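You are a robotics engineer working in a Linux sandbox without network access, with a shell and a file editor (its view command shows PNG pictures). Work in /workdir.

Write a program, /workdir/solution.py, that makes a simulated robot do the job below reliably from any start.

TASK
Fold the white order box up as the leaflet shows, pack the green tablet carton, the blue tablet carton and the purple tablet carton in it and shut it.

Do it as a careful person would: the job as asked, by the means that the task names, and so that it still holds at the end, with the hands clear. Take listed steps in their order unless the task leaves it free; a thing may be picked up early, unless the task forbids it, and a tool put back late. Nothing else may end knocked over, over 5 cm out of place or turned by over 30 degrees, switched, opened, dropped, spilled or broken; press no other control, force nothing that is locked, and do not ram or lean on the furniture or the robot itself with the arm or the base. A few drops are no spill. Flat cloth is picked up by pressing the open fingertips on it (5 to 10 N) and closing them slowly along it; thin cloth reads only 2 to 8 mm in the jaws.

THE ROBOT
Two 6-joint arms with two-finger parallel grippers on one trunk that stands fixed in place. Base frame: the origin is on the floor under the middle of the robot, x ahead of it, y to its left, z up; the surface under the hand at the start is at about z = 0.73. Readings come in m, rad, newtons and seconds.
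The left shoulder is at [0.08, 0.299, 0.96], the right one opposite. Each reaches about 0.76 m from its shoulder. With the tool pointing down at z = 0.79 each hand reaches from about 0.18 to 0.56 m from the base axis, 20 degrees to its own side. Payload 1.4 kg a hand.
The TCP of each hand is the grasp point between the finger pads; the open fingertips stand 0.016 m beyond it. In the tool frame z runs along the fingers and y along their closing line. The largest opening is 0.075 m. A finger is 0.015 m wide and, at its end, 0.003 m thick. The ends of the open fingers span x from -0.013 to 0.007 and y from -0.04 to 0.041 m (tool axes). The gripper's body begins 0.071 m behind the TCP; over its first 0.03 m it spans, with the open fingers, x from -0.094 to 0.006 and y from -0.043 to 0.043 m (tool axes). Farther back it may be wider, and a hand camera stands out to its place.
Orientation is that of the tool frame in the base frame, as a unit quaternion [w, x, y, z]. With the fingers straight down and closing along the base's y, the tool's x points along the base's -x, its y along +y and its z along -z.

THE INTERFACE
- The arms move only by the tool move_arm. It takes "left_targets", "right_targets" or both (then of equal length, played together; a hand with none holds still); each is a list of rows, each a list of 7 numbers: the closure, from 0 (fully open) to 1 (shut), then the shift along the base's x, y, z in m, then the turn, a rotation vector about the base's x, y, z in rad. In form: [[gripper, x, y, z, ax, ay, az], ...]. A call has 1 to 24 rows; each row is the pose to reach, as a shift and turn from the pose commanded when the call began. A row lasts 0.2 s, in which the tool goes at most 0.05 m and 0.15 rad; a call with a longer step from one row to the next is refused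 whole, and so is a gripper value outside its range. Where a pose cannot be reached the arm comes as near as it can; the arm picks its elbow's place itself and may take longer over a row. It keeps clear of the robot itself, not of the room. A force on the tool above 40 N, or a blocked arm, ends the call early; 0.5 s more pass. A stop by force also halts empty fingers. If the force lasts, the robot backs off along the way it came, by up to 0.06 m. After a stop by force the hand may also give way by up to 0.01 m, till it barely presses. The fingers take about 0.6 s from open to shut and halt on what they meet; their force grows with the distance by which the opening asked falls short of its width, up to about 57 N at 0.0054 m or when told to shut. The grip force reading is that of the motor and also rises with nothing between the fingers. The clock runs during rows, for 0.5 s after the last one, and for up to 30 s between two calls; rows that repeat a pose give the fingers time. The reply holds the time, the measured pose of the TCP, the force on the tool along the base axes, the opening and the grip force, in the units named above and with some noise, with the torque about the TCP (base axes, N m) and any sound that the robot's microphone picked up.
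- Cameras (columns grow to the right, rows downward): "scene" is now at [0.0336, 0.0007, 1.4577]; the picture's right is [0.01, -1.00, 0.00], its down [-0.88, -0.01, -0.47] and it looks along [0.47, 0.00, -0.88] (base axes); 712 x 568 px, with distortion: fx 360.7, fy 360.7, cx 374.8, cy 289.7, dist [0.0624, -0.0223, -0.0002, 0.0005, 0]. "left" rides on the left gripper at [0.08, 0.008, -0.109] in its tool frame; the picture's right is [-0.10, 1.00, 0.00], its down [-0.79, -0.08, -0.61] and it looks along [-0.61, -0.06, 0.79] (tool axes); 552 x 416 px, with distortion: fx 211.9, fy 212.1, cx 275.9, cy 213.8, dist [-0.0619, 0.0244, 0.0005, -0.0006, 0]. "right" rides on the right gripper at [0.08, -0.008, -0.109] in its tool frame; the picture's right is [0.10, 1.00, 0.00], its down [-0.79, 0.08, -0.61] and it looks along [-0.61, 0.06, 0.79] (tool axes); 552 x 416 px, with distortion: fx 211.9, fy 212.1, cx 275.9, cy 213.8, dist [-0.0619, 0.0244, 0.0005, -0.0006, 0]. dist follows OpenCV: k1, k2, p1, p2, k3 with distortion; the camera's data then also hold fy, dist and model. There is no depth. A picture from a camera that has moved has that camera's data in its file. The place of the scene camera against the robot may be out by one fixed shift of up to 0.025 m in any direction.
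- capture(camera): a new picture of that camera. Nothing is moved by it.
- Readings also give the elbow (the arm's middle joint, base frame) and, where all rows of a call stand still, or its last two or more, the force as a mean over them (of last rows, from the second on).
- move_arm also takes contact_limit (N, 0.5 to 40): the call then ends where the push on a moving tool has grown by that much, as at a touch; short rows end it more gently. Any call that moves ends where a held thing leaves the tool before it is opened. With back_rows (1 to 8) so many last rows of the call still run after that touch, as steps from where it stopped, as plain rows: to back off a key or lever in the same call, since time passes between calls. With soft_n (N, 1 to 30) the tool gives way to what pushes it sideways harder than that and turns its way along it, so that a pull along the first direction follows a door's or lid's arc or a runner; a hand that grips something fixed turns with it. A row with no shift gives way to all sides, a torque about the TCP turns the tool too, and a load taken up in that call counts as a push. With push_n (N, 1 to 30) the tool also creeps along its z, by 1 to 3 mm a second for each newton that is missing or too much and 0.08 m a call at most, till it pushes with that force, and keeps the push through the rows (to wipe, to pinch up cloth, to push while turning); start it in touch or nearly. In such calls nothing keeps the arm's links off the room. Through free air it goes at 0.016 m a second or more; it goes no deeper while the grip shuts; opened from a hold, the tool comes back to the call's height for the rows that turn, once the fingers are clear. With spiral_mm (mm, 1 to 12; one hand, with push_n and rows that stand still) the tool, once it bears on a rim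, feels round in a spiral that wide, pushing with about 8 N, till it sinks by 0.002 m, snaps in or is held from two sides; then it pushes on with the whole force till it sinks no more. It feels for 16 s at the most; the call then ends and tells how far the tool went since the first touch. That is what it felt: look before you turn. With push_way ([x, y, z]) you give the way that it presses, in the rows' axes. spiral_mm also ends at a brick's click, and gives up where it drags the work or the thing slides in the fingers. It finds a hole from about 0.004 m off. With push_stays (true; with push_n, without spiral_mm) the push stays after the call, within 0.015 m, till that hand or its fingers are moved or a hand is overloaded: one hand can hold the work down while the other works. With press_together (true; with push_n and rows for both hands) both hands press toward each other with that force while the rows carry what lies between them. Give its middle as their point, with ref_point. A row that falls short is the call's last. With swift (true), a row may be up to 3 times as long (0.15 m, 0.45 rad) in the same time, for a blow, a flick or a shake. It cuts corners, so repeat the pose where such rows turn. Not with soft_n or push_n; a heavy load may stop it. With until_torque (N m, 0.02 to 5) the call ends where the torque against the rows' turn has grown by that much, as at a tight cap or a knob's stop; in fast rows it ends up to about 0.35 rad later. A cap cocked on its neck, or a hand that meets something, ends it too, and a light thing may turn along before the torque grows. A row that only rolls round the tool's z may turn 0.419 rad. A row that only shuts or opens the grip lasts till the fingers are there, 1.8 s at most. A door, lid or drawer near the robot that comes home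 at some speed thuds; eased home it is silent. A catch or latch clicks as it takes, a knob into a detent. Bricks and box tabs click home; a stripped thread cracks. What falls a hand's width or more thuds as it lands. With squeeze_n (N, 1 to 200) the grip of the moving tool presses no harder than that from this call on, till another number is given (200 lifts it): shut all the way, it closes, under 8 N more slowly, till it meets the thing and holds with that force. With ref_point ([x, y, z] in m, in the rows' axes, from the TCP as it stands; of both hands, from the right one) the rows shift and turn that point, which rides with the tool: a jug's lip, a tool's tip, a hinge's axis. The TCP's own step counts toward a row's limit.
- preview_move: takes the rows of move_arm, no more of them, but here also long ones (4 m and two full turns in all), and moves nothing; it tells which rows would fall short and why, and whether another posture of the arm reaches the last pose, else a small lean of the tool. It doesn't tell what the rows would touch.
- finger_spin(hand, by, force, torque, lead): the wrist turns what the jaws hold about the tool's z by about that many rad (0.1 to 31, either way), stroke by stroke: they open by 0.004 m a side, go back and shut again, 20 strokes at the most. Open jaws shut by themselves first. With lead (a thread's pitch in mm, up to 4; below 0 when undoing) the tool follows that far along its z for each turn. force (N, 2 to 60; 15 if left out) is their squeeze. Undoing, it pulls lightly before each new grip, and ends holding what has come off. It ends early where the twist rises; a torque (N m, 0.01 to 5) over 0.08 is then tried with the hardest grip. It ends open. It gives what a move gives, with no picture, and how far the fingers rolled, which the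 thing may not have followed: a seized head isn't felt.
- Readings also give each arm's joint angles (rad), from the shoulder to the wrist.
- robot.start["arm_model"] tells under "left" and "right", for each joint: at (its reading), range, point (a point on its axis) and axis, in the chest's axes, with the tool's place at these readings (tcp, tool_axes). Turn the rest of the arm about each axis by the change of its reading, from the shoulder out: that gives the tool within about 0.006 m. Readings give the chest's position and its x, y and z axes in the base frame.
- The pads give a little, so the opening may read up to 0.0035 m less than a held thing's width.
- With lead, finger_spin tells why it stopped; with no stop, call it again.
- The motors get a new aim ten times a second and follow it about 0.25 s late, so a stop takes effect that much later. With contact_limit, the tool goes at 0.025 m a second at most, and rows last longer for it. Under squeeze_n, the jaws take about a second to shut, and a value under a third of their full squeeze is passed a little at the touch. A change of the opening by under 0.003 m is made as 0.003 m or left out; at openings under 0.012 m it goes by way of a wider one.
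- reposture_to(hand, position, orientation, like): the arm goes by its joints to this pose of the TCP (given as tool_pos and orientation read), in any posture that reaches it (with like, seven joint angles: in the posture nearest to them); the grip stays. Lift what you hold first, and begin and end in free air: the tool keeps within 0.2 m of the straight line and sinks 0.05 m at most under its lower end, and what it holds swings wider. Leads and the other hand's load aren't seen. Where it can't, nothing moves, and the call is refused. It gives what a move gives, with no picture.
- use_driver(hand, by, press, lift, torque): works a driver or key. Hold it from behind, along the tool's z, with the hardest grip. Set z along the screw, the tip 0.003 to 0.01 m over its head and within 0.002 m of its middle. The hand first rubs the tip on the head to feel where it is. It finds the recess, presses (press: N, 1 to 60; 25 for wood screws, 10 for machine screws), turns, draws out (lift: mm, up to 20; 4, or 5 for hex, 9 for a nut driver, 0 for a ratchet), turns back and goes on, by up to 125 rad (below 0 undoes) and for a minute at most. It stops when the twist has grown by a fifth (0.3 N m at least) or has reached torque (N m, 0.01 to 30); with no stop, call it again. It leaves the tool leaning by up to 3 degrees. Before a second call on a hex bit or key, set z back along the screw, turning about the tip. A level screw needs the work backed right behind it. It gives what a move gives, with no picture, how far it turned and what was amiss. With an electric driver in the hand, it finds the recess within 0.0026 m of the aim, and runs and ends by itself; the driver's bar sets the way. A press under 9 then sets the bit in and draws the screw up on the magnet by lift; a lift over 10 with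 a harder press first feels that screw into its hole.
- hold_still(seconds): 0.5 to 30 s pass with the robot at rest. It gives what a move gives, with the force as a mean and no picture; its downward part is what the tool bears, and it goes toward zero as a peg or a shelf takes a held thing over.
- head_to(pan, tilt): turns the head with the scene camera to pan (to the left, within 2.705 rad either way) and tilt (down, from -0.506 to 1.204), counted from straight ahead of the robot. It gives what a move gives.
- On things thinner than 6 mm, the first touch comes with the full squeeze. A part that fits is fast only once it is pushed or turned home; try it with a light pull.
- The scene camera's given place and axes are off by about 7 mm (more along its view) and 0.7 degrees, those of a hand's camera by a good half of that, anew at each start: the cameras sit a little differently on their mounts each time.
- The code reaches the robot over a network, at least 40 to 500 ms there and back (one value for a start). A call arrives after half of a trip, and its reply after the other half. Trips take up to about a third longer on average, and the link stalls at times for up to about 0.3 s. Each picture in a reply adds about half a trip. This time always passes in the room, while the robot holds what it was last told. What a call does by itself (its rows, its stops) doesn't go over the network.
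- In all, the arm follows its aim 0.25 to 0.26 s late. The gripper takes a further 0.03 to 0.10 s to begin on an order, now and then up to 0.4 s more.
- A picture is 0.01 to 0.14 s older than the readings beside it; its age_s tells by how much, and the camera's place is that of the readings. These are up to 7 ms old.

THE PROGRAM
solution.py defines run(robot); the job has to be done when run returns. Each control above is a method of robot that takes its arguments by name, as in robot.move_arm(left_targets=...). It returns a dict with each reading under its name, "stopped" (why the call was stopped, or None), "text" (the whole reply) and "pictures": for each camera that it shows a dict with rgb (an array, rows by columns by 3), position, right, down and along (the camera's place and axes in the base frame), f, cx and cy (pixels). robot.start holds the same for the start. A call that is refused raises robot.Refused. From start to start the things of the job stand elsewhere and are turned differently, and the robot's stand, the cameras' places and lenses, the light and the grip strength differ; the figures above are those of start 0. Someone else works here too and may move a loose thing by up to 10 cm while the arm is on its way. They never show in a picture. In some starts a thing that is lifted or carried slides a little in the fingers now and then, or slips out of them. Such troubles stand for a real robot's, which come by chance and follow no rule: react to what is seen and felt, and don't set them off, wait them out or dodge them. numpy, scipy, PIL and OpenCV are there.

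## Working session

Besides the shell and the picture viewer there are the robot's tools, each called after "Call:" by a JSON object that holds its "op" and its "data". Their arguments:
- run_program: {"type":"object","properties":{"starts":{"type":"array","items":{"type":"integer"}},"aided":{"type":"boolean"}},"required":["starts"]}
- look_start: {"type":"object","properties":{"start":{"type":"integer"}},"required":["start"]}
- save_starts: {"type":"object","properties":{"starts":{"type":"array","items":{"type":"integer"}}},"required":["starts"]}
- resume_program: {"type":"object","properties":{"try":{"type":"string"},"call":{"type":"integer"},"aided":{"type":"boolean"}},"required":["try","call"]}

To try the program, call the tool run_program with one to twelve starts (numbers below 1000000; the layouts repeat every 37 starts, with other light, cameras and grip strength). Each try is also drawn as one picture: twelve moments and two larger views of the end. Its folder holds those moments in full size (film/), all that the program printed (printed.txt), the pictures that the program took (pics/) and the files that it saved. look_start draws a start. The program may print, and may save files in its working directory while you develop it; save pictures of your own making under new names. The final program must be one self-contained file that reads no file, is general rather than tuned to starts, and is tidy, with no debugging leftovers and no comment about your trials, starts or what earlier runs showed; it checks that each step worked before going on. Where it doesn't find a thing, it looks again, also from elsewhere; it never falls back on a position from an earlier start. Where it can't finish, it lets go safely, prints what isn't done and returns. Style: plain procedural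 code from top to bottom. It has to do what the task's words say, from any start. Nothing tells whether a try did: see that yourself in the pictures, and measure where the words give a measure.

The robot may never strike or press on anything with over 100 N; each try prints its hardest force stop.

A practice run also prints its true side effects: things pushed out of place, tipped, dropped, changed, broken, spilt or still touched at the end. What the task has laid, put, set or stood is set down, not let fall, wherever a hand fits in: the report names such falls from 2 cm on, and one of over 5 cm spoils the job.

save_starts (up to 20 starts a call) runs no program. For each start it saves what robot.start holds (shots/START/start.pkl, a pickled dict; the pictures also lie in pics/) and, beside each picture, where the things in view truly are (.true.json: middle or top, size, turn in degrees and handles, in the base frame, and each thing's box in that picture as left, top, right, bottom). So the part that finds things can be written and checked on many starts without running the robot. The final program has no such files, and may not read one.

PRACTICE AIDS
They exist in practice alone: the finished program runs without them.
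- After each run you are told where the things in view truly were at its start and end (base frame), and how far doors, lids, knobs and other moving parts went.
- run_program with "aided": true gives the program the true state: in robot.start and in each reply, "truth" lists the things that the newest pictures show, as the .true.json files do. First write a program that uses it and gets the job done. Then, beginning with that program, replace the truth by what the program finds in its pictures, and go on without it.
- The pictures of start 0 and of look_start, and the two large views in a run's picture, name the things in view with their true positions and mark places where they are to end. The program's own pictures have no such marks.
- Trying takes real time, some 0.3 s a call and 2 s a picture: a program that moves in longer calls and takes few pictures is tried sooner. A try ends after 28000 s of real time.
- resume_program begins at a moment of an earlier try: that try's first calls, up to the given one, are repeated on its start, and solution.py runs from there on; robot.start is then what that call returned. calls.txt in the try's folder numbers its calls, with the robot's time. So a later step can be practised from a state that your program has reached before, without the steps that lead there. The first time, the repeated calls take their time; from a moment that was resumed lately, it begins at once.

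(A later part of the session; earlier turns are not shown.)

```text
truly, parts that move: white order box inner wall turns from 90 (shut) to 0 (open) degrees: 0 at the start, -2.4 to 110 on the way, 95.2 at the end; white order box right back ear turns from 90 (shut) to 0 (open) degrees: 0 at the start, -20.1 to 171.8 on the way, 87.4 at the end; white order box wall top turns from 90 (shut) to 0 (open) degrees: -0 at the start, -0 to 103.3 on the way, 83.8 at the end; white order box front wall turns from 90 (shut) to 0 (open) degrees: -0 at the start, -0.2 to 90.9 on the way, 89.3 at the end; white order box right side turns from 90 (shut) to 0 (open) degrees: 0 at the start, -0.1 to 143.1 on the way, 89.8 at the end; white order box right lid wing turns from 90 (shut) to 0 (open) degrees: 0 at the start, 0 to 170.9 on the way, 95.5 at the end; white order box right front ear turns from 90 (shut) to 0 (open) degrees: -0 at the start, -20.1 to 172 on the way, 89.5 at the end; white order box left front ear turns from 90 (shut) to 0 (open) degrees: -0 at the start, -21.1 to 168 on the way, 89.5 at the end
The box is folded, packed and shut.

start 182: the program ran to its end; ended at 1454 s after 754 calls; force stops 0; side effects: none; picture: runs/087_start182/film.png
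truly, at the start (base frame, m): white order box middle [0.423, -0.096, 0.731], turned -119.0 degrees; green tablet carton middle [0.587, 0.169, 0.738], turned -47.0 degrees; white order box inside top [0.425, -0.097, 0.733], turned -119.0 degrees; blue tablet carton middle [0.454, 0.157, 0.738], turned -174.0 degrees; purple tablet carton middle [0.428, -0.33, 0.738], turned -70.0 degrees; white order box right side middle [0.371, -0.19, 0.731], turned to 0.0 degrees (shut 90.0, open 0.0); white order box right front ear middle [0.302, -0.152, 0.731], turned to -0.0 degrees (shut 90.0, open 0.0); white order box right back ear middle [0.439, -0.227, 0.731], turned to 0.0 degrees (shut 90.0, open 0.0); white order box front wall middle [0.355, -0.059, 0.731], turned to -0.0 degrees (shut 90.0, open 0.0); white order box left front ear middle [0.406, 0.035, 0.731], turned to -0.0 degrees (shut 90.0, open 0.0); white order box wall top middle [0.334, -0.048, 0.731], turned to -0.0 degrees (shut 90.0, open 0.0); white order box back wall middle [0.491, -0.134, 0.731], turned to -0.0 degrees (shut 90.0, open 0.0); white order box inner wall middle [0.314, -0.036, 0.731], turned to 0.0 degrees (shut 90.0, open 0.0); white order box right lid wing middle [0.509, -0.254, 0.731], turned to 0.0 degrees (shut 90.0, open 0.0); white order box left side middle [0.475, -0.003, 0.731], turned to 0.0 degrees (shut 90.0, open 0.0); white order box lid middle [0.554, -0.168, 0.731], turned to -0.0 degrees (shut 90.0, open 0.0)
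truly, at the end (base frame, m): white order box middle [0.361, -0.036, 0.731], turned -177.0 degrees; green tablet carton middle [0.359, -0.035, 0.741], turned -87.0 degrees; white order box inside top [0.361, -0.038, 0.733], turned -177.0 degrees; blue tablet carton middle [0.311, -0.046, 0.741], turned 91.0 degrees; purple tablet carton middle [0.408, -0.039, 0.741], turned -89.0 degrees; grooved post middle [0.443, -0.53, 0.794], turned -90.0 degrees; grooved post middle [0.443, -0.474, 0.794], turned -90.0 degrees; grooved post middle [0.443, -0.586, 0.794], turned -90.0 degrees; peg board middle [0.443, -0.53, 0.744], turned -90.0 degrees
truly, parts that move: white order box right side turns from 90 (shut) to 0 (open) degrees: 0 at the start, 0 to 142.8 on the way, 89.7 at the end; white order box right front ear turns from 90 (shut) to 0 (open) degrees: -0 at the start, -19.1 to 172 on the way, 89.5 at the end; white order box right back ear turns from 90 (shut) to 0 (open) degrees: 0 at the start, -19.1 to 172 on the way, 89.3 at the end; white order box front wall turns from 90 (shut) to 0 (open) degrees: -0 at the start, -0.2 to 90.3 on the way, 89.3 at the end; white order box left front ear turns from 90 (shut) to 0 (open) degrees: -0 at the start, -25.7 to 154.5 on the way, 89.5 at the end; white order box wall top turns from 90 (shut) to 0 (open) degrees: -0 at the start, -0 to 102.1 on the way, 83.2 at the end; white order box back wall turns from 90 (shut) to 0 (open) degrees: -0 at the start, -0.4 to 90.7 on the way, 87.7 at the end; white order box inner wall turns from 90 (shut) to 0 (open) degrees: 0 at the start, -1.9 to 109.4 on the way, 96.2 at the end
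The box is folded, packed and shut.

start 183: the program ran to its end; ended at 1093 s after 666 calls; force stops 0; side effects: none; picture: runs/087_start183/film.png
truly, at the start (base frame, m): white order box middle [0.411, -0.022, 0.731], turned -125.0 degrees; green tablet carton middle [0.511, 0.238, 0.738], turned -92.0 degrees; white order box inside top [0.412, -0.023, 0.733], turned -125.0 degrees; blue tablet carton middle [0.604, 0.254, 0.738], turned 15.0 degrees; purple tablet carton middle [0.362, -0.245, 0.738], turned 145.0 degrees; white order box right side middle [0.35, -0.11, 0.731], turned to 0.0 degrees (shut 90.0, open 0.0); white order box right front ear middle [0.285, -0.066, 0.731], turned to -0.0 degrees (shut 90.0, open 0.0); white order box right back ear middle [0.413, -0.154, 0.731], turned to 0.0 degrees (shut 90.0, open 0.0); white order box front wall middle [0.347, 0.022, 0.731], turned to -0.0 degrees (shut 90.0, open 0.0); white order box wall top middle [0.328, 0.035, 0.731], turned to -0.0 degrees (shut 90.0, open 0.0); white order box inner wall middle [0.308, 0.049, 0.731], turned to 0.0 degrees (shut 90.0, open 0.0); white order box left front ear middle [0.407, 0.111, 0.731], turned to -0.0 degrees (shut 90.0, open 0.0); white order box back wall middle [0.475, -0.066, 0.731], turned to -0.0 degrees (shut 90.0, open 0.0); white order box right lid wing middle [0.481, -0.188, 0.731], turned to 0.0 degrees (shut 90.0, open 0.0); white order box left side middle [0.472, 0.066, 0.731], turned to 0.0 degrees (shut 90.0, open 0.0); white order box lid middle [0.534, -0.107, 0.731], turned to -0.0 degrees (shut 90.0, open 0.0)
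truly, at the end (base frame, m): white order box middle [0.368, 0.078, 0.731], turned 0.0 degrees; green tablet carton middle [0.369, 0.079, 0.741], turned 90.0 degrees; white order box inside top [0.368, 0.079, 0.733], turned 0.0 degrees; blue tablet carton middle [0.321, 0.085, 0.741], turned 91.0 degrees; purple tablet carton middle [0.421, 0.083, 0.741], turned 89.0 degrees; grooved post middle [0.443, -0.486, 0.794], turned -90.0 degrees; grooved post middle [0.443, -0.43, 0.794], turned -90.0 degrees; grooved post middle [0.443, -0.374, 0.794], turned -90.0 degrees; peg board middle [0.443, -0.43, 0.744], turned -90.0 degrees
truly, parts that move: white order box right side turns from 90 (shut) to 0 (open) degrees: 0 at the start, 0 to 146.3 on the way, 89.8 at the end; white order box right front ear turns from 90 (shut) to 0 (open) degrees: -0 at the start, -27.9 to 172 on the way, 89.5 at the end; white order box right back ear turns from 90 (shut) to 0 (open) degrees: 0 at the start, -27.9 to 172 on the way, 87.8 at the end; white order box front wall turns from 90 (shut) to 0 (open) degrees: -0 at the start, -0.2 to 90.6 on the way, 89.3 at the end; white order box wall top turns from 90 (shut) to 0 (open) degrees: -0 at the start, -0.2 to 100.8 on the way, 81.5 at the end; white order box inner wall turns from 90 (shut) to 0 (open) degrees: 0 at the start, -0.9 to 109.9 on the way, 97.5 at the end; white order box left front ear turns from 90 (shut) to 0 (open) degrees: -0 at the start, -26.6 to 172 on the way, 89.5 at the end; white order box back wall turns from 90 (shut) to 0 (open) degrees: -0 at the start, -0.4 to 90.7 on the way, 87.3 at the end
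The box is folded, packed and shut.
```

View /workdir/runs/087_start176/film.png

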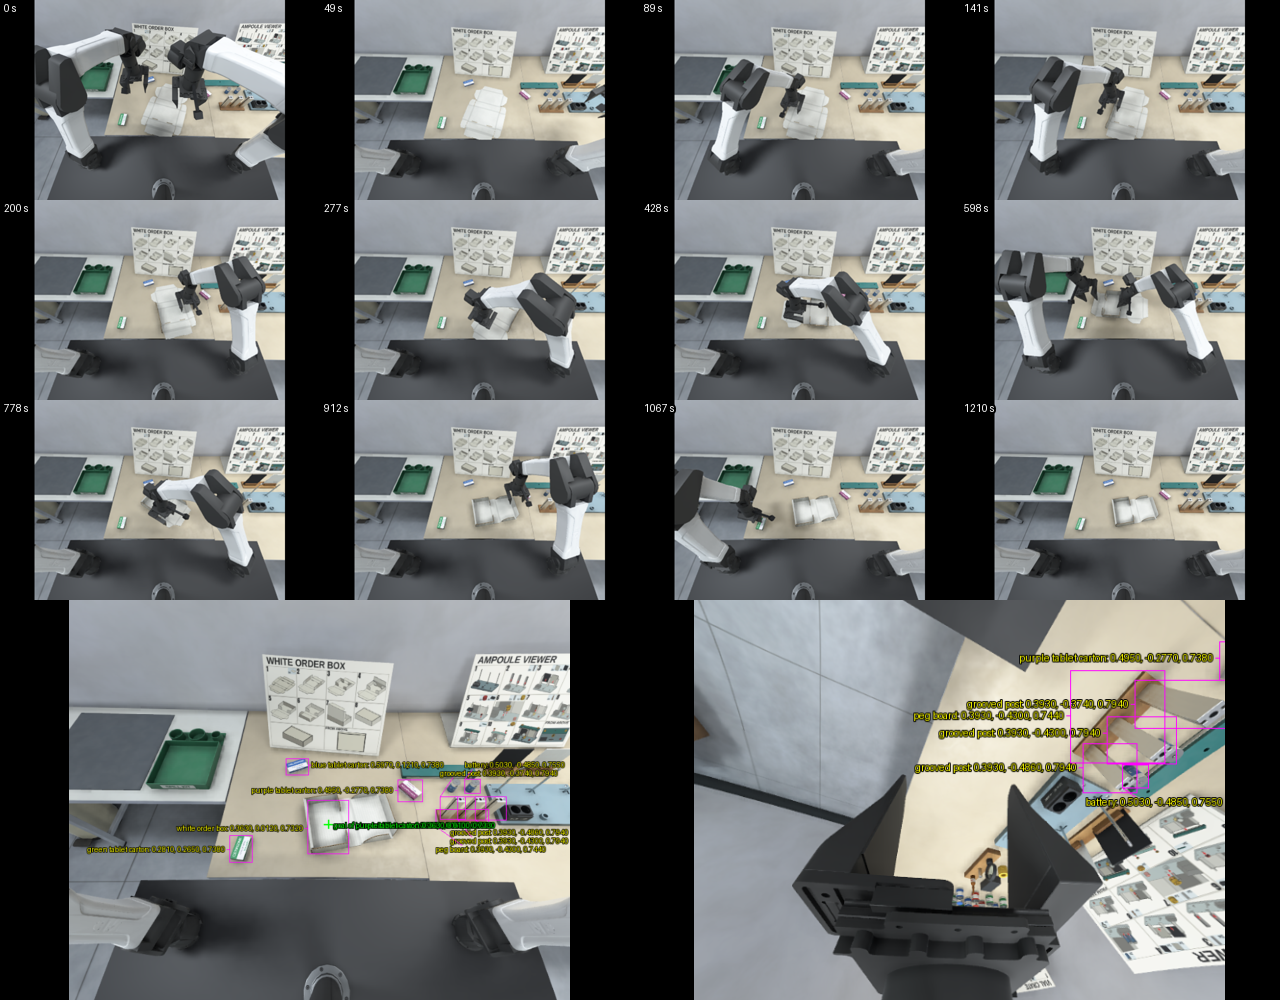

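View /workdir/runs/087_start179/film.png

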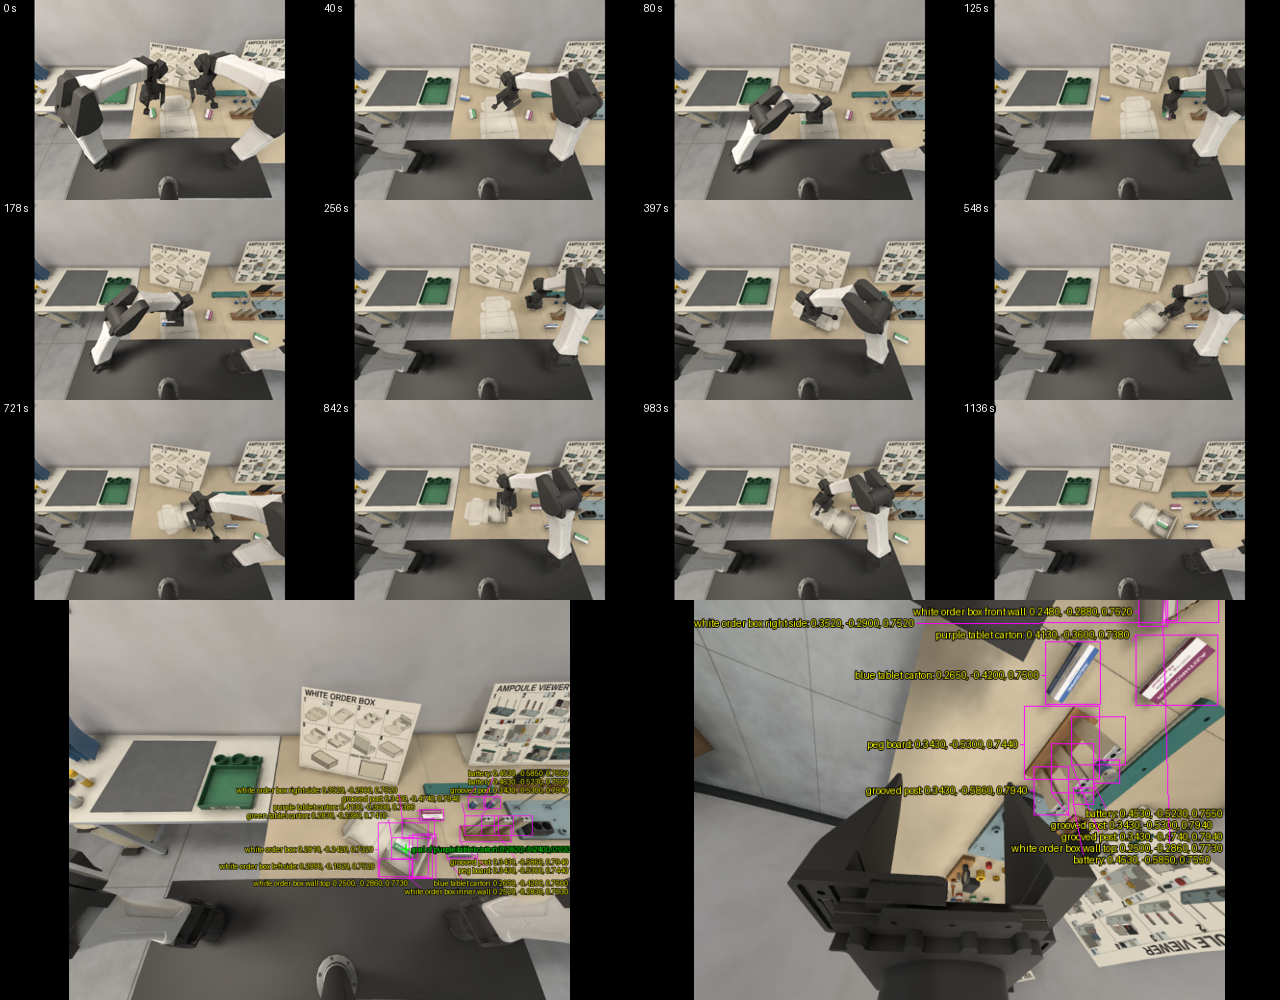

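```bash
cd /workdir && ls runs/087_start176 && ls runs/087_start176/pics | wc -l && tail -n 70 runs/087_start176/calls.txt | cut -c1-200
```

```text
calls.txt
film
film.png
pics
printed.txt
solution.py
176
600 1106.3 s hold_still
601 1106.6 s capture
602 1109.9 s move_arm
603 1111.2 s hold_still
604 1111.5 s capture
605 1113.5 s move_arm
606 1114.5 s move_arm
607 1115.9 s move_arm
608 1118.7 s move_arm
609 1120.4 s move_arm
610 1121.4 s move_arm
611 1122.7 s hold_still
612 1123.0 s capture
613 1126.2 s move_arm
614 1127.5 s hold_still
615 1127.9 s capture
616 1129.8 s move_arm
617 1130.8 s move_arm
618 1132.2 s move_arm
619 1135.0 s move_arm
620 1136.7 s move_arm
621 1137.7 s move_arm
622 1139.0 s hold_still
623 1139.3 s capture
624 1142.5 s move_arm
625 1143.8 s hold_still
626 1144.1 s capture
627 1146.0 s move_arm
628 1147.0 s move_arm
629 1148.5 s move_arm
630 1151.3 s move_arm
631 1152.9 s move_arm
632 1153.9 s move_arm
633 1155.2 s hold_still
634 1155.5 s capture
635 1158.8 s move_arm
636 1160.1 s hold_still
637 1160.4 s capture
638 1162.3 s move_arm
639 1163.4 s move_arm
640 1164.8 s move_arm
641 1167.7 s move_arm
642 1169.3 s move_arm
643 1170.3 s move_arm
644 1171.7 s hold_still
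645 1172.0 s capture
646 1175.2 s move_arm
647 1176.5 s hold_still
648 1176.8 s capture
649 1178.8 s move_arm
650 1179.8 s move_arm
651 1181.2 s move_arm
652 1184.2 s move_arm
653 1185.9 s move_arm
654 1186.9 s move_arm
655 1188.2 s hold_still
656 1188.5 s capture
657 1191.7 s move_arm
658 1193.0 s hold_still
659 1193.3 s capture
660 1195.2 s move_arm
661 1196.4 s move_arm
662 1197.8 s move_arm
663 1200.7 s move_arm
664 1202.3 s move_arm
665 1203.3 s move_arm
666 1204.6 s hold_still
667 1204.9 s capture
668 1206.8 s move_arm
669 1210.3 s move_arm
```

```bash
cd /workdir && ls runs/087_start176/pics | tail -n 30 | tr '\n' ' '; echo; ls runs/087_start179/pics | grep png | head -40 | tr '\n' ' '; echo; cat vt.py | head -60; cat dev.py; cat mk.py
```

```text
643_left.json 643_left.png 646_left.json 646_left.png 654_left.json 654_left.png 657_left.json 657_left.png 665_left.json 665_left.png 669_left.json 669_left.png 677_left.json 677_left.png 680_left.json 680_left.png 688_left.json 688_left.png 691_left.json 691_left.png 699_left.json 699_left.png 702_left.json 702_left.png 711_left.json 711_left.png 714_left.json 714_left.png 722_left.json 722_left.png 
000_left.png 000_right.png 000_scene.png 007_scene.png 012_left.png 020_right.png 025_scene.png 029_left.png 049_left.png 057_right.png 079_right.png 085_left.png 103_left.png 111_right.png 127_right.png 132_right.png 151_right.png 156_right.png 164_right.png 168_right.png 180_right.png 193_right.png 206_right.png 210_right.png 219_right.png 223_right.png 236_right.png 249_right.png 264_right.png 267_right.png 283_right.png 286_right.png 296_right.png 300_right.png 315_right.png 318_right.png 333_right.png 337_right.png 352_right.png 355_right.png 
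import numpy as np, cv2, pickle, json, glob, os, sys, time
np.set_printoptions(precision=4,suppress=True,linewidth=200)
for _f in sorted(glob.glob('/workdir/c[0-9].py')): exec(compile(open(_f).read(),_f,'exec'))
import geo
def truthb(T):
    b=T['box']; return np.array([*b['centre'][:2],b['yaw']]+[T[n]['now'] if n in T else 0 for n in NAMES[1:]])
def draw(v,b,up=1):
    im=cv2.resize(np.uint8(np.clip(v.rgb-6,0,255)),None,fx=up,fy=up,interpolation=cv2.INTER_CUBIC); e=contour(v,b); w,m=agreement(v,b)
    for i in np.flatnonzero(w>0):
        cv2.circle(im,tuple(((e.uv[i]+.5)*up*16-8).astype(int).tolist()),14,(0,160,0) if m[i]>.5 else (255,0,0),-1,cv2.LINE_AA,4)
    return im
def sheet(ims,n,f='pics/v1.png'):
    H,W=np.max([i.shape[:2] for i in ims],0); ims=[np.pad(i,((0,H-i.shape[0]),(0,W-i.shape[1]),(0,0))) for i in ims]
    ims=list(ims)+[ims[0]*0]*(-len(ims)%n); cv2.imwrite('/workdir/'+f,np.vstack([np.hstack(ims[i:i+n]) for i in range(0,len(ims),n)])[:,:,::-1])
def looks(run):
    """yield (entry, loader) for each logged look; loader() sets S and gives the view"""
    L=pickle.load(open(f'/workdir/runs/{run}/log.pkl','rb')); fs=sorted(glob.glob(f'/workdir/runs/{run}/pics/*.png'),key=lambda f:int(os.path.basename(f).split('_')[0]))
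    caps=[e for e in L if e['what']=='capture']; fs=fs[len(fs)-len(caps):]; k=-1; snap=None; out=[]
    for e in L:
        if e['what']=='capture': k+=1
        if e['what']=='mark': snap=e['snap']
        if e['what'] in('look','carton'):
            def load(e=e,k=k,snap=snap):
                import zlib
                if snap: d=pickle.loads(zlib.decompress(snap)); d['room']=np.float32(d['room']); vars(S).update(d)
                else: S.room,S.footing,S.done=np.ones((2,2,2)),np.ones((2,2)),set()
                v=develop({**caps[k]['pic'],'rgb':cv2.imread(fs[k])[:,:,::-1]})
                if e['what']=='look': S.mean,S.cov=e['pre'][0].copy(),e['pre'][1].copy(); return changed(v,**e['view0'])
                S.mean[BOX]=e['box']; return changed(v,**e['view'])
            out.append((e,load))
    return out
import sys, pickle, time, traceback, zlib
np.set_printoptions(precision=4,suppress=True,linewidth=200,legacy='1.25')
OUT=open('log.txt','w'); LOG=[]; TRUTH={}; RESUME=None; UNTIL=99; SIMT=2400
#RES
AB=dict(zip(NAMES[1:],'Rs Ls Rfe Lfe Rbe Lbe fw wt iw bw lid Rw Lw fl'.split()))
def log(*a): print(*a,file=OUT,flush=True)
def tr(n): return tr('wall top')+tr('inner wall') if n=='hem' else round(TRUTH[n]['now']) if n in TRUTH else 0
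def tangles(): return ' '.join(f'{a}{tr(n)}' for n,a in AB.items() if abs(tr(n))>1)
def note(*a): log('     ',*[f'{AB.get(x,x)}={tr(x)}' if isinstance(x,str) and (x in AB or x=='hem') else x for x in a])
def front_truth(): return '%d/%d/%d S%d/%d E%d/%d'%tuple(tr(n) for n in('front wall','wall top','inner wall','right side','left side','right front ear','left front ear'))
def lid_truth():
    if not TRUTH: return ''
    S.robot.capture(camera='scene'); b=TRUTH['box']
    return ' '.join(f'{a}{tr(n)}' for n,a in AB.items() if a in('bw','lid','fl'))+' %s'%np.r_[(b['centre'][:2]-S.mean[:2])@about(UP,S.mean[2])[:2,:2]*1000,b['tilt']].round()
def carton_error(name,p):
    t=TRUTH.get(name+' tablet carton'); return np.r_[(p[:2]-t['centre'][:2])*1000,wrap(p[2]-t['yaw']),t['foot_top_z'][1]*1000-747].round() if t else p.round(3)
def snap(): return zlib.compress(pickle.dumps({k:({h:np.float16(x-x.max()) for h,x in v.items()} if k=='mount_score' else np.float16(np.minimum(v,.2)) if k=='room' else v) for k,v in vars(S).items() if k not in('robot','reply')}))
def mark(tag): LOG.append(dict(what='mark',tag=tag,t=S.reply['t'],call=S.robot.n,snap=snap(),truth=dict(TRUTH))); log('== MARK',tag,'call',S.robot.n,'t',round(S.reply['t']),S.mean[:3].round(2),tangles())
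class Spy:
    def __init__(s,r): s.r=r; s.start=r.start; s.Refused=r.Refused; s.n=0; s.last=None; s.take(r.start)
    def take(s,r):
        for t in r.get('truth') or []: TRUTH[t['name'].replace('white order box','').strip() or 'box']=t
    def __getattr__(s,name):
        def call(**k):
            if S.reply['t']>SIMT and not getattr(Spy,'late',0): Spy.late=1; raise KeyboardInterrupt('time')
            r=getattr(s.r,name)(**k); s.n+=1; s.take(r)
            LOG.append(dict(what=name,call=s.n,args=k,tr={n:tr(n) for n in AB},box=TRUTH.get('box'),**{a:b for a,b in r.items() if a not in('pictures','truth')}))
            if name=='capture': LOG[-1]['pic']={a:b for a,b in r['pictures'][k['camera']].items() if a!='rgb'}
            if name=='move_arm':
                extra=[l[:150] for l in r['text'].split('\n') if not l.startswith(('stops so far','stopped','t:','left_','right_','chest','head','left joints','right joints'))]
                msg=((r['stopped'] or '')[:90],extra)
                if (msg[0] and 'left the tool' not in msg[0] or extra) and str(msg)[:50]!=s.last: log('   !!',s.n,[f.name for f in traceback.extract_stack() if f.name not in('call','go')][-1],*msg)
                s.last=str(msg)[:50]
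            return r
        return call
_cf=command_for
def command_for(hand,w):
    q=joints_for(hand,w.p+trim(hand),w.R)-joint_error(hand)
    if joint_margin(q)<-.03 and getattr(Spy,'warned',-99)<S.robot.n-15: Spy.warned=S.robot.n; log('   RANGE',S.robot.n,hand,q.round(2))
    return _cf(hand,w)
_look=look
def look(view,*a,**k):
    pre=(S.mean.copy(),S.cov.copy()); v0={x:getattr(view,x) for x in('at','R','pivot','link','camera')}; v=_look(view,*a,**k); b=TRUTH.get('box')
    err='' if not b else '%s'%np.r_[(S.mean[:2]-b['centre'][:2])*1000,wrap(S.mean[2]-b['yaw'])].round(); un=a[0] if a and a[0] else {}
    log('  look',S.robot.n,view.camera[0],'q%.2f'%S.quality,err or S.mean[:3].round(3),' '.join(f'{s}{angle(n):.0f}'+(f'/{tr(n)}' if b else '') for n,s in AB.items() if n in un or ('hem' in un and s in('wt','iw')) or (b and abs(angle(n)-tr(n))>7)))
    LOG.append(dict(what='look',call=S.robot.n,a=a,k=k,pre=pre,post=S.mean.copy(),q=S.quality,view0=v0,view=v and {x:getattr(v,x) for x in('at','R','pivot')},truth=dict(TRUTH)))
    return v
_fc=find_carton
def find_carton(view,*a):
    r=_fc(view,*a); LOG.append(dict(what='carton',call=S.robot.n,a=a,view={x:getattr(view,x) for x in('at','R','pivot','camera')},box=S.mean[BOX].copy(),r=r,q=S.quality,truth=dict(TRUTH))); return r
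def stages():
    return [lambda: keep_trying(get_bearings,3,'bearings'), lambda: for_each_carton(park), lambda: work_through(flap_ways('right side', 'left side'),'sides'),
            lambda: work_through(ear_ways(),'ears'), lambda: work_through(flap_ways('wall top') + upright_ways(),'hem'), lambda: work_through(front_ways(),'front'),
            lambda: work_through(flap_ways('right lid wing', 'left lid wing', 'lid flap'),'wings'), lambda: for_each_carton(pack),
            lambda: keep_trying(shut_box,20,'lid')]
def run(robot):
    wake(Spy(robot)); first=0
    global RESUME,SIMT
    if RESUME:
        RESUME=RESUME[min(RESUME,key=lambda t:abs(t-robot.start['t']))]; SIMT+=robot.start['t']
        d=pickle.loads(zlib.decompress(RESUME[0])); d['mount_score']={h:np.float64(x) for h,x in d['mount_score'].items()}; d['room']=np.float32(d['room']); d={k:v for k,v in d.items() if k not in('lag','lag_cov') or d['lag']['left'].ndim==1}; vars(S).update(d); S.robot.n=RESUME[1]; TRUTH.update({**RESUME[2],**TRUTH}); first=RESUME[3]+1
    try:
        for i,f in enumerate(stages()):
            if first<=i<=UNTIL: f(); mark(i)
    except BaseException: log('Error '+' < '.join(f'{f.name}:{f.lineno}' for f in traceback.extract_tb(sys.exc_info()[2])[::-1][:6])+' '+repr(sys.exc_info()[1])[:200])
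    finally: log('END',S.reply['t'],tangles()); pickle.dump(LOG,open('log.pkl','wb'))
import os,sys,pickle,py_compile,glob
# mk.py UNTIL SIMT [try stage]... -> builds solution.py (dev); embeds the states at those marks (picked by robot time) and prints the call numbers
s=''.join(open(f).read() for f in sorted(glob.glob('c[0-9].py'))+['dev.py']+os.environ.get('X','').split()).replace('UNTIL=99; SIMT=2400',f'UNTIL={sys.argv[1]}; SIMT={sys.argv[2]}')
R={}
for t,st in zip(sys.argv[3::2],sys.argv[4::2]):
    d=glob.glob('runs/'+t)[0]; m=[r for r in pickle.load(open(d+'/log.pkl','rb')) if r['what']=='mark' and str(r['tag'])==st][-1]
    R[m['t']]=(m['snap'],m['call'],m['truth'],m['tag']); print('resume',d,'call',m['call'],'t',m['t'])
if R: s=s.replace('#RES','RESUME='+repr(R))
open('solution.py','w').write(s); py_compile.compile('solution.py',doraise=True)
```

```bash
cd /workdir && cat c3.py
```

```text
# ---------------------------------------------------------------- the cartons in a picture

# The colours of the cartons' bands, the table and the box's inside against the white of a label (logs of red, green and blue).
BANDS = {'green': (-0.78, -0.32, -0.61), 'blue': (-0.8, -0.53, -0.21), 'purple': (-0.4, -0.8, -0.57)}
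BEIGE, SHADED_CARD = (-0.28, -0.34, -0.49), (-0.5, -0.5, -0.53)
CARTON_TOP = 0.017


def tone(log_rgb):
    """A colour with most of its brightness taken out."""
    return np.float32(log_rgb - 0.75 * np.mean(log_rgb, -1, keepdims=True))


def carton_pattern(name, ground, window, degrees, slant, step):
    """How the carton shows on the plane of its top (half band, half label, with its sides), and which part counts."""
    pattern, mask = np.array(ground), False
    for depth, colour in ((1, (-0.6, -0.62, -0.66)), (0.5, np.add(BANDS[name], -0.4)), (0, None)):
        x, y = np.moveaxis(((window - depth * slant) @ about(UP, degrees))[..., :2] * 1000, -1, 0)
        within = np.minimum(36 - abs(x), 20 - abs(y))
        on, band = (np.clip(0.5 + mm / step / 1000, 0, 1)[..., None] for mm in (within, y))
        pattern = (1 - on) * pattern + on * (colour if depth else band * BANDS[name])
        mask = mask | (within > -7 + 4 * depth)
    return tone(pattern), np.float32(mask)


def in_box_frame(place):
    """A place (x, y, turn) as seen from the box, in mm and degrees."""
    return np.r_[(place[:2] - S.mean[:2]) @ about(UP, S.mean[2])[:2, :2] * 1000, wrap(place[2] - S.mean[2])]


def over_box(place):
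    x, y, _ = in_box_frame(place)
    return abs(x) < 90 and -100 < y < 200


def match_carton(view, name, centre, reach, turns, step):
    """How well, and where near the centre (x, y, turn), the picture shows the carton."""
    top = ground_grid(centre, reach + 0.06, step) + CARTON_TOP * UP
    image = sample(tone(np.log(view.rgb)), project(view, top))
    window = ground_grid((0, 0), 0.06, step)
    edge = len(window) // 2
    slant = np.clip((view.at - np.r_[centre[:2], 0]) / (view.at[2] - TABLE), -1.3, 1.3) * CARTON_TOP
    ground = SHADED_CARD if reach < 0.05 and over_box(centre) else BEIGE
    best = (-1, centre)
    for degrees in centre[2] + np.array(turns):
        pattern, mask = carton_pattern(name, ground, window, degrees, slant, step)
        pattern = (pattern - pattern[mask > 0].mean(0)) * mask[..., None]
        sums = cv2.filter2D(image, -1, mask)
        spread = cv2.filter2D(dot(image, image), -1, mask) - dot(sums, sums) / mask.sum()
        scores = 2 * cv2.matchTemplate(image, pattern, cv2.TM_CCORR) / (spread[edge:-edge, edge:-edge] + np.square(pattern).sum())
        i, j = np.unravel_index(scores.argmax(), scores.shape)
        if scores[i, j] > best[0]:
            best = (scores[i, j], np.r_[top[i + edge, j + edge, :2], degrees])
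    return best


def band_shows(view, name, place):
    """Whether a band of the carton's colour lies at the place, with its label beside it and an end either way."""
    patch = ground_grid((0, 0), 0.004, 0.002).reshape(-1, 3) + (CARTON_TOP - TABLE) * UP
    band, *round_it = (sample(np.log(view.rgb), project(view, on_box(place, x, y, 0) + patch * [long, 1, 1] @ about(UP, place[2]).T)).mean(0)
                       for x, y, long in ((0, 10, 7), (0, -10, 7), (52, 10, 1), (-52, 10, 1)))
    hue, contrast = BANDS[name] - np.mean(BANDS[name]), band - round_it
    hue, contrast = hue / np.linalg.norm(hue), contrast - contrast.mean(1, keepdims=True)
    return (contrast @ hue).min() > 0.1 and contrast[0] @ hue > 0.85 * np.linalg.norm(contrast[0])


def find_carton(view, name, place, reach, swing=180):
    """The carton's place (x, y, turn) within a reach and a swing of the given one, or None."""
    least = 0.65 if reach > 0.05 else 0.5
    for reach, swing, degrees, step in ((reach, swing, 15, 0.004), (0.024, swing, 10, 0.003), (0.005, 7, 2, 0.001)):
        score, place = match_carton(view, name, place, reach, range(-swing, swing + 1, degrees), step)
    S.quality = score  #dev
    return place if score > least and band_shows(view, name, place) else None


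# ---------------------------------------------------------------- the table and what stands on it

CELL = 0.01
GROUND = ground_grid((0.35, 0), 0.75, CELL)
HEIGHTS = np.arange(30) * CELL
TALLEST = 0.145                   # how tall a thing is taken to be if no table shows behind it


def cell_of(points):
    return (points[..., :2] - GROUND[0, 0, :2]) / CELL


def look_up(field, points):
    """The value of a map of the table (or of the room over it) at the points."""
    cells = np.concatenate([cell_of(points), (points[..., 2:3] - TABLE) / CELL][:field.ndim - 1], -1)
    return ndimage.map_coordinates(field, np.moveaxis(cells, -1, 0), order=1, mode='nearest')


def hull(cells):
    return cv2.fillConvexPoly(np.zeros(cells.shape, np.uint8), cv2.convexHull(np.argwhere(cells.T)), 1) > 0


def grown(cells, by):
    return ndimage.distance_transform_edt(~cells) <= by / CELL


def covered_by(outlines):
    cells = np.zeros(GROUND.shape[:2], np.uint8)
    for corners in outlines:
        cv2.fillPoly(cells, [np.int32(cell_of(corners)[:, ::-1] * 16)], 1, shift=4)
    return cells > 0


def carton_corners(place):
    return np.array([on_box(place, x, y, 0) for x, y in ((36, 20), (-36, 20), (-36, -20), (36, -20))])


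def survey(view, earlier=None):
    """Map from a picture how far each place is from the table's edge, and from what may stand on the table.

    With an earlier map, that one is added to: wherever either picture shows the table behind a place, nothing stands there.
    """
    known = grown(covered_by(panel_corners(S.mean[BOX])), 0.015)
    for place in S.cartons.values():
        known |= grown(covered_by([carton_corners(place)]), 0.02)
    uv = project(view, GROUND)
    colour = sample(np.log(cv2.blur(view.rgb, (3, 3))), uv)
    warm = colour[..., 0] - colour[..., 2]
    near = grown(known, 0.05) & ~known & visible(view, GROUND)
    off = colour - np.median(colour[near & (warm > np.percentile(warm[near], 85) - 0.06)], 0)
    lighter, tinted = off.mean(-1), np.linalg.norm(off - off.mean(-1, keepdims=True), axis=-1)
    seamless = cv2.morphologyEx(view.light, cv2.MORPH_CLOSE, np.ones((5, 5)))
    rough = sample(cv2.morphologyEx(seamless, cv2.MORPH_GRADIENT, np.ones((5, 5))), uv)
    beige = visible(view, GROUND) & (tinted < 0.055) & (abs(lighter + 0.15) < 0.6)
    parts = ndimage.label(ndimage.binary_opening(beige & (rough < 0.15) | known, np.ones((3, 3))))[0]
    table = np.isin(parts, parts[known & (parts > 0)]) & ~known
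    table = ndimage.binary_closing(table | known & hull(table & near), np.ones((2, 2)))
    foot = view.at * [1, 1, 0]
    along_rays = np.array([look_up(np.float32(table), foot + (GROUND - foot) * share) > 0.5 for share in np.arange(0.5, 1, 0.02)])
    things = ndimage.binary_opening(~table & ~known & hull(table) & along_rays.any(0), np.ones((2, 2)))
    hidden = np.stack([look_up(np.float32(table | known), foot + (GROUND - foot) / (1 - z / (view.at[2] - TABLE))) < 0.5
                       for z in HEIGHTS], -1)
    solid = things[..., None] & np.logical_and.accumulate(hidden, -1) & (HEIGHTS < TALLEST)
    gaudy = ~table & ~known & ((lighter > 0.03) | (tinted > 0.3)) & (GROUND[..., 0] > 0.25)
    solid[..., :4] |= ndimage.binary_opening(gaudy, np.ones((3, 3)))[..., None]
    if earlier:
        table = table | earlier.table
        solid = solid & np.logical_and.accumulate(earlier.hidden, -1) | earlier.solid & np.logical_and.accumulate(hidden, -1)
        hidden &= earlier.hidden
    S.map = SimpleNamespace(table=table, solid=solid, hidden=hidden)
    S.room = np.float32(ndimage.distance_transform_edt(~solid) - 0.5) * CELL
    S.footing = np.float32(ndimage.distance_transform_edt(table) - ndimage.distance_transform_edt(~table)) * CELL - CELL / 2


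def carton_distance(points):
    """How far the points are from the nearest carton that lies on the table."""
    distance = np.full(points.shape[:-1], 1.0)
    for place in S.cartons.values():
        beyond = abs((points - on_box(place, 0, 0, 0)) @ about(UP, place[2])) - [0.036, 0.02, CARTON_TOP]
        distance = np.minimum(distance, np.linalg.norm(np.maximum(beyond, 0), axis=-1) + np.minimum(beyond[..., :2].max(-1), 0))
    return distance
```

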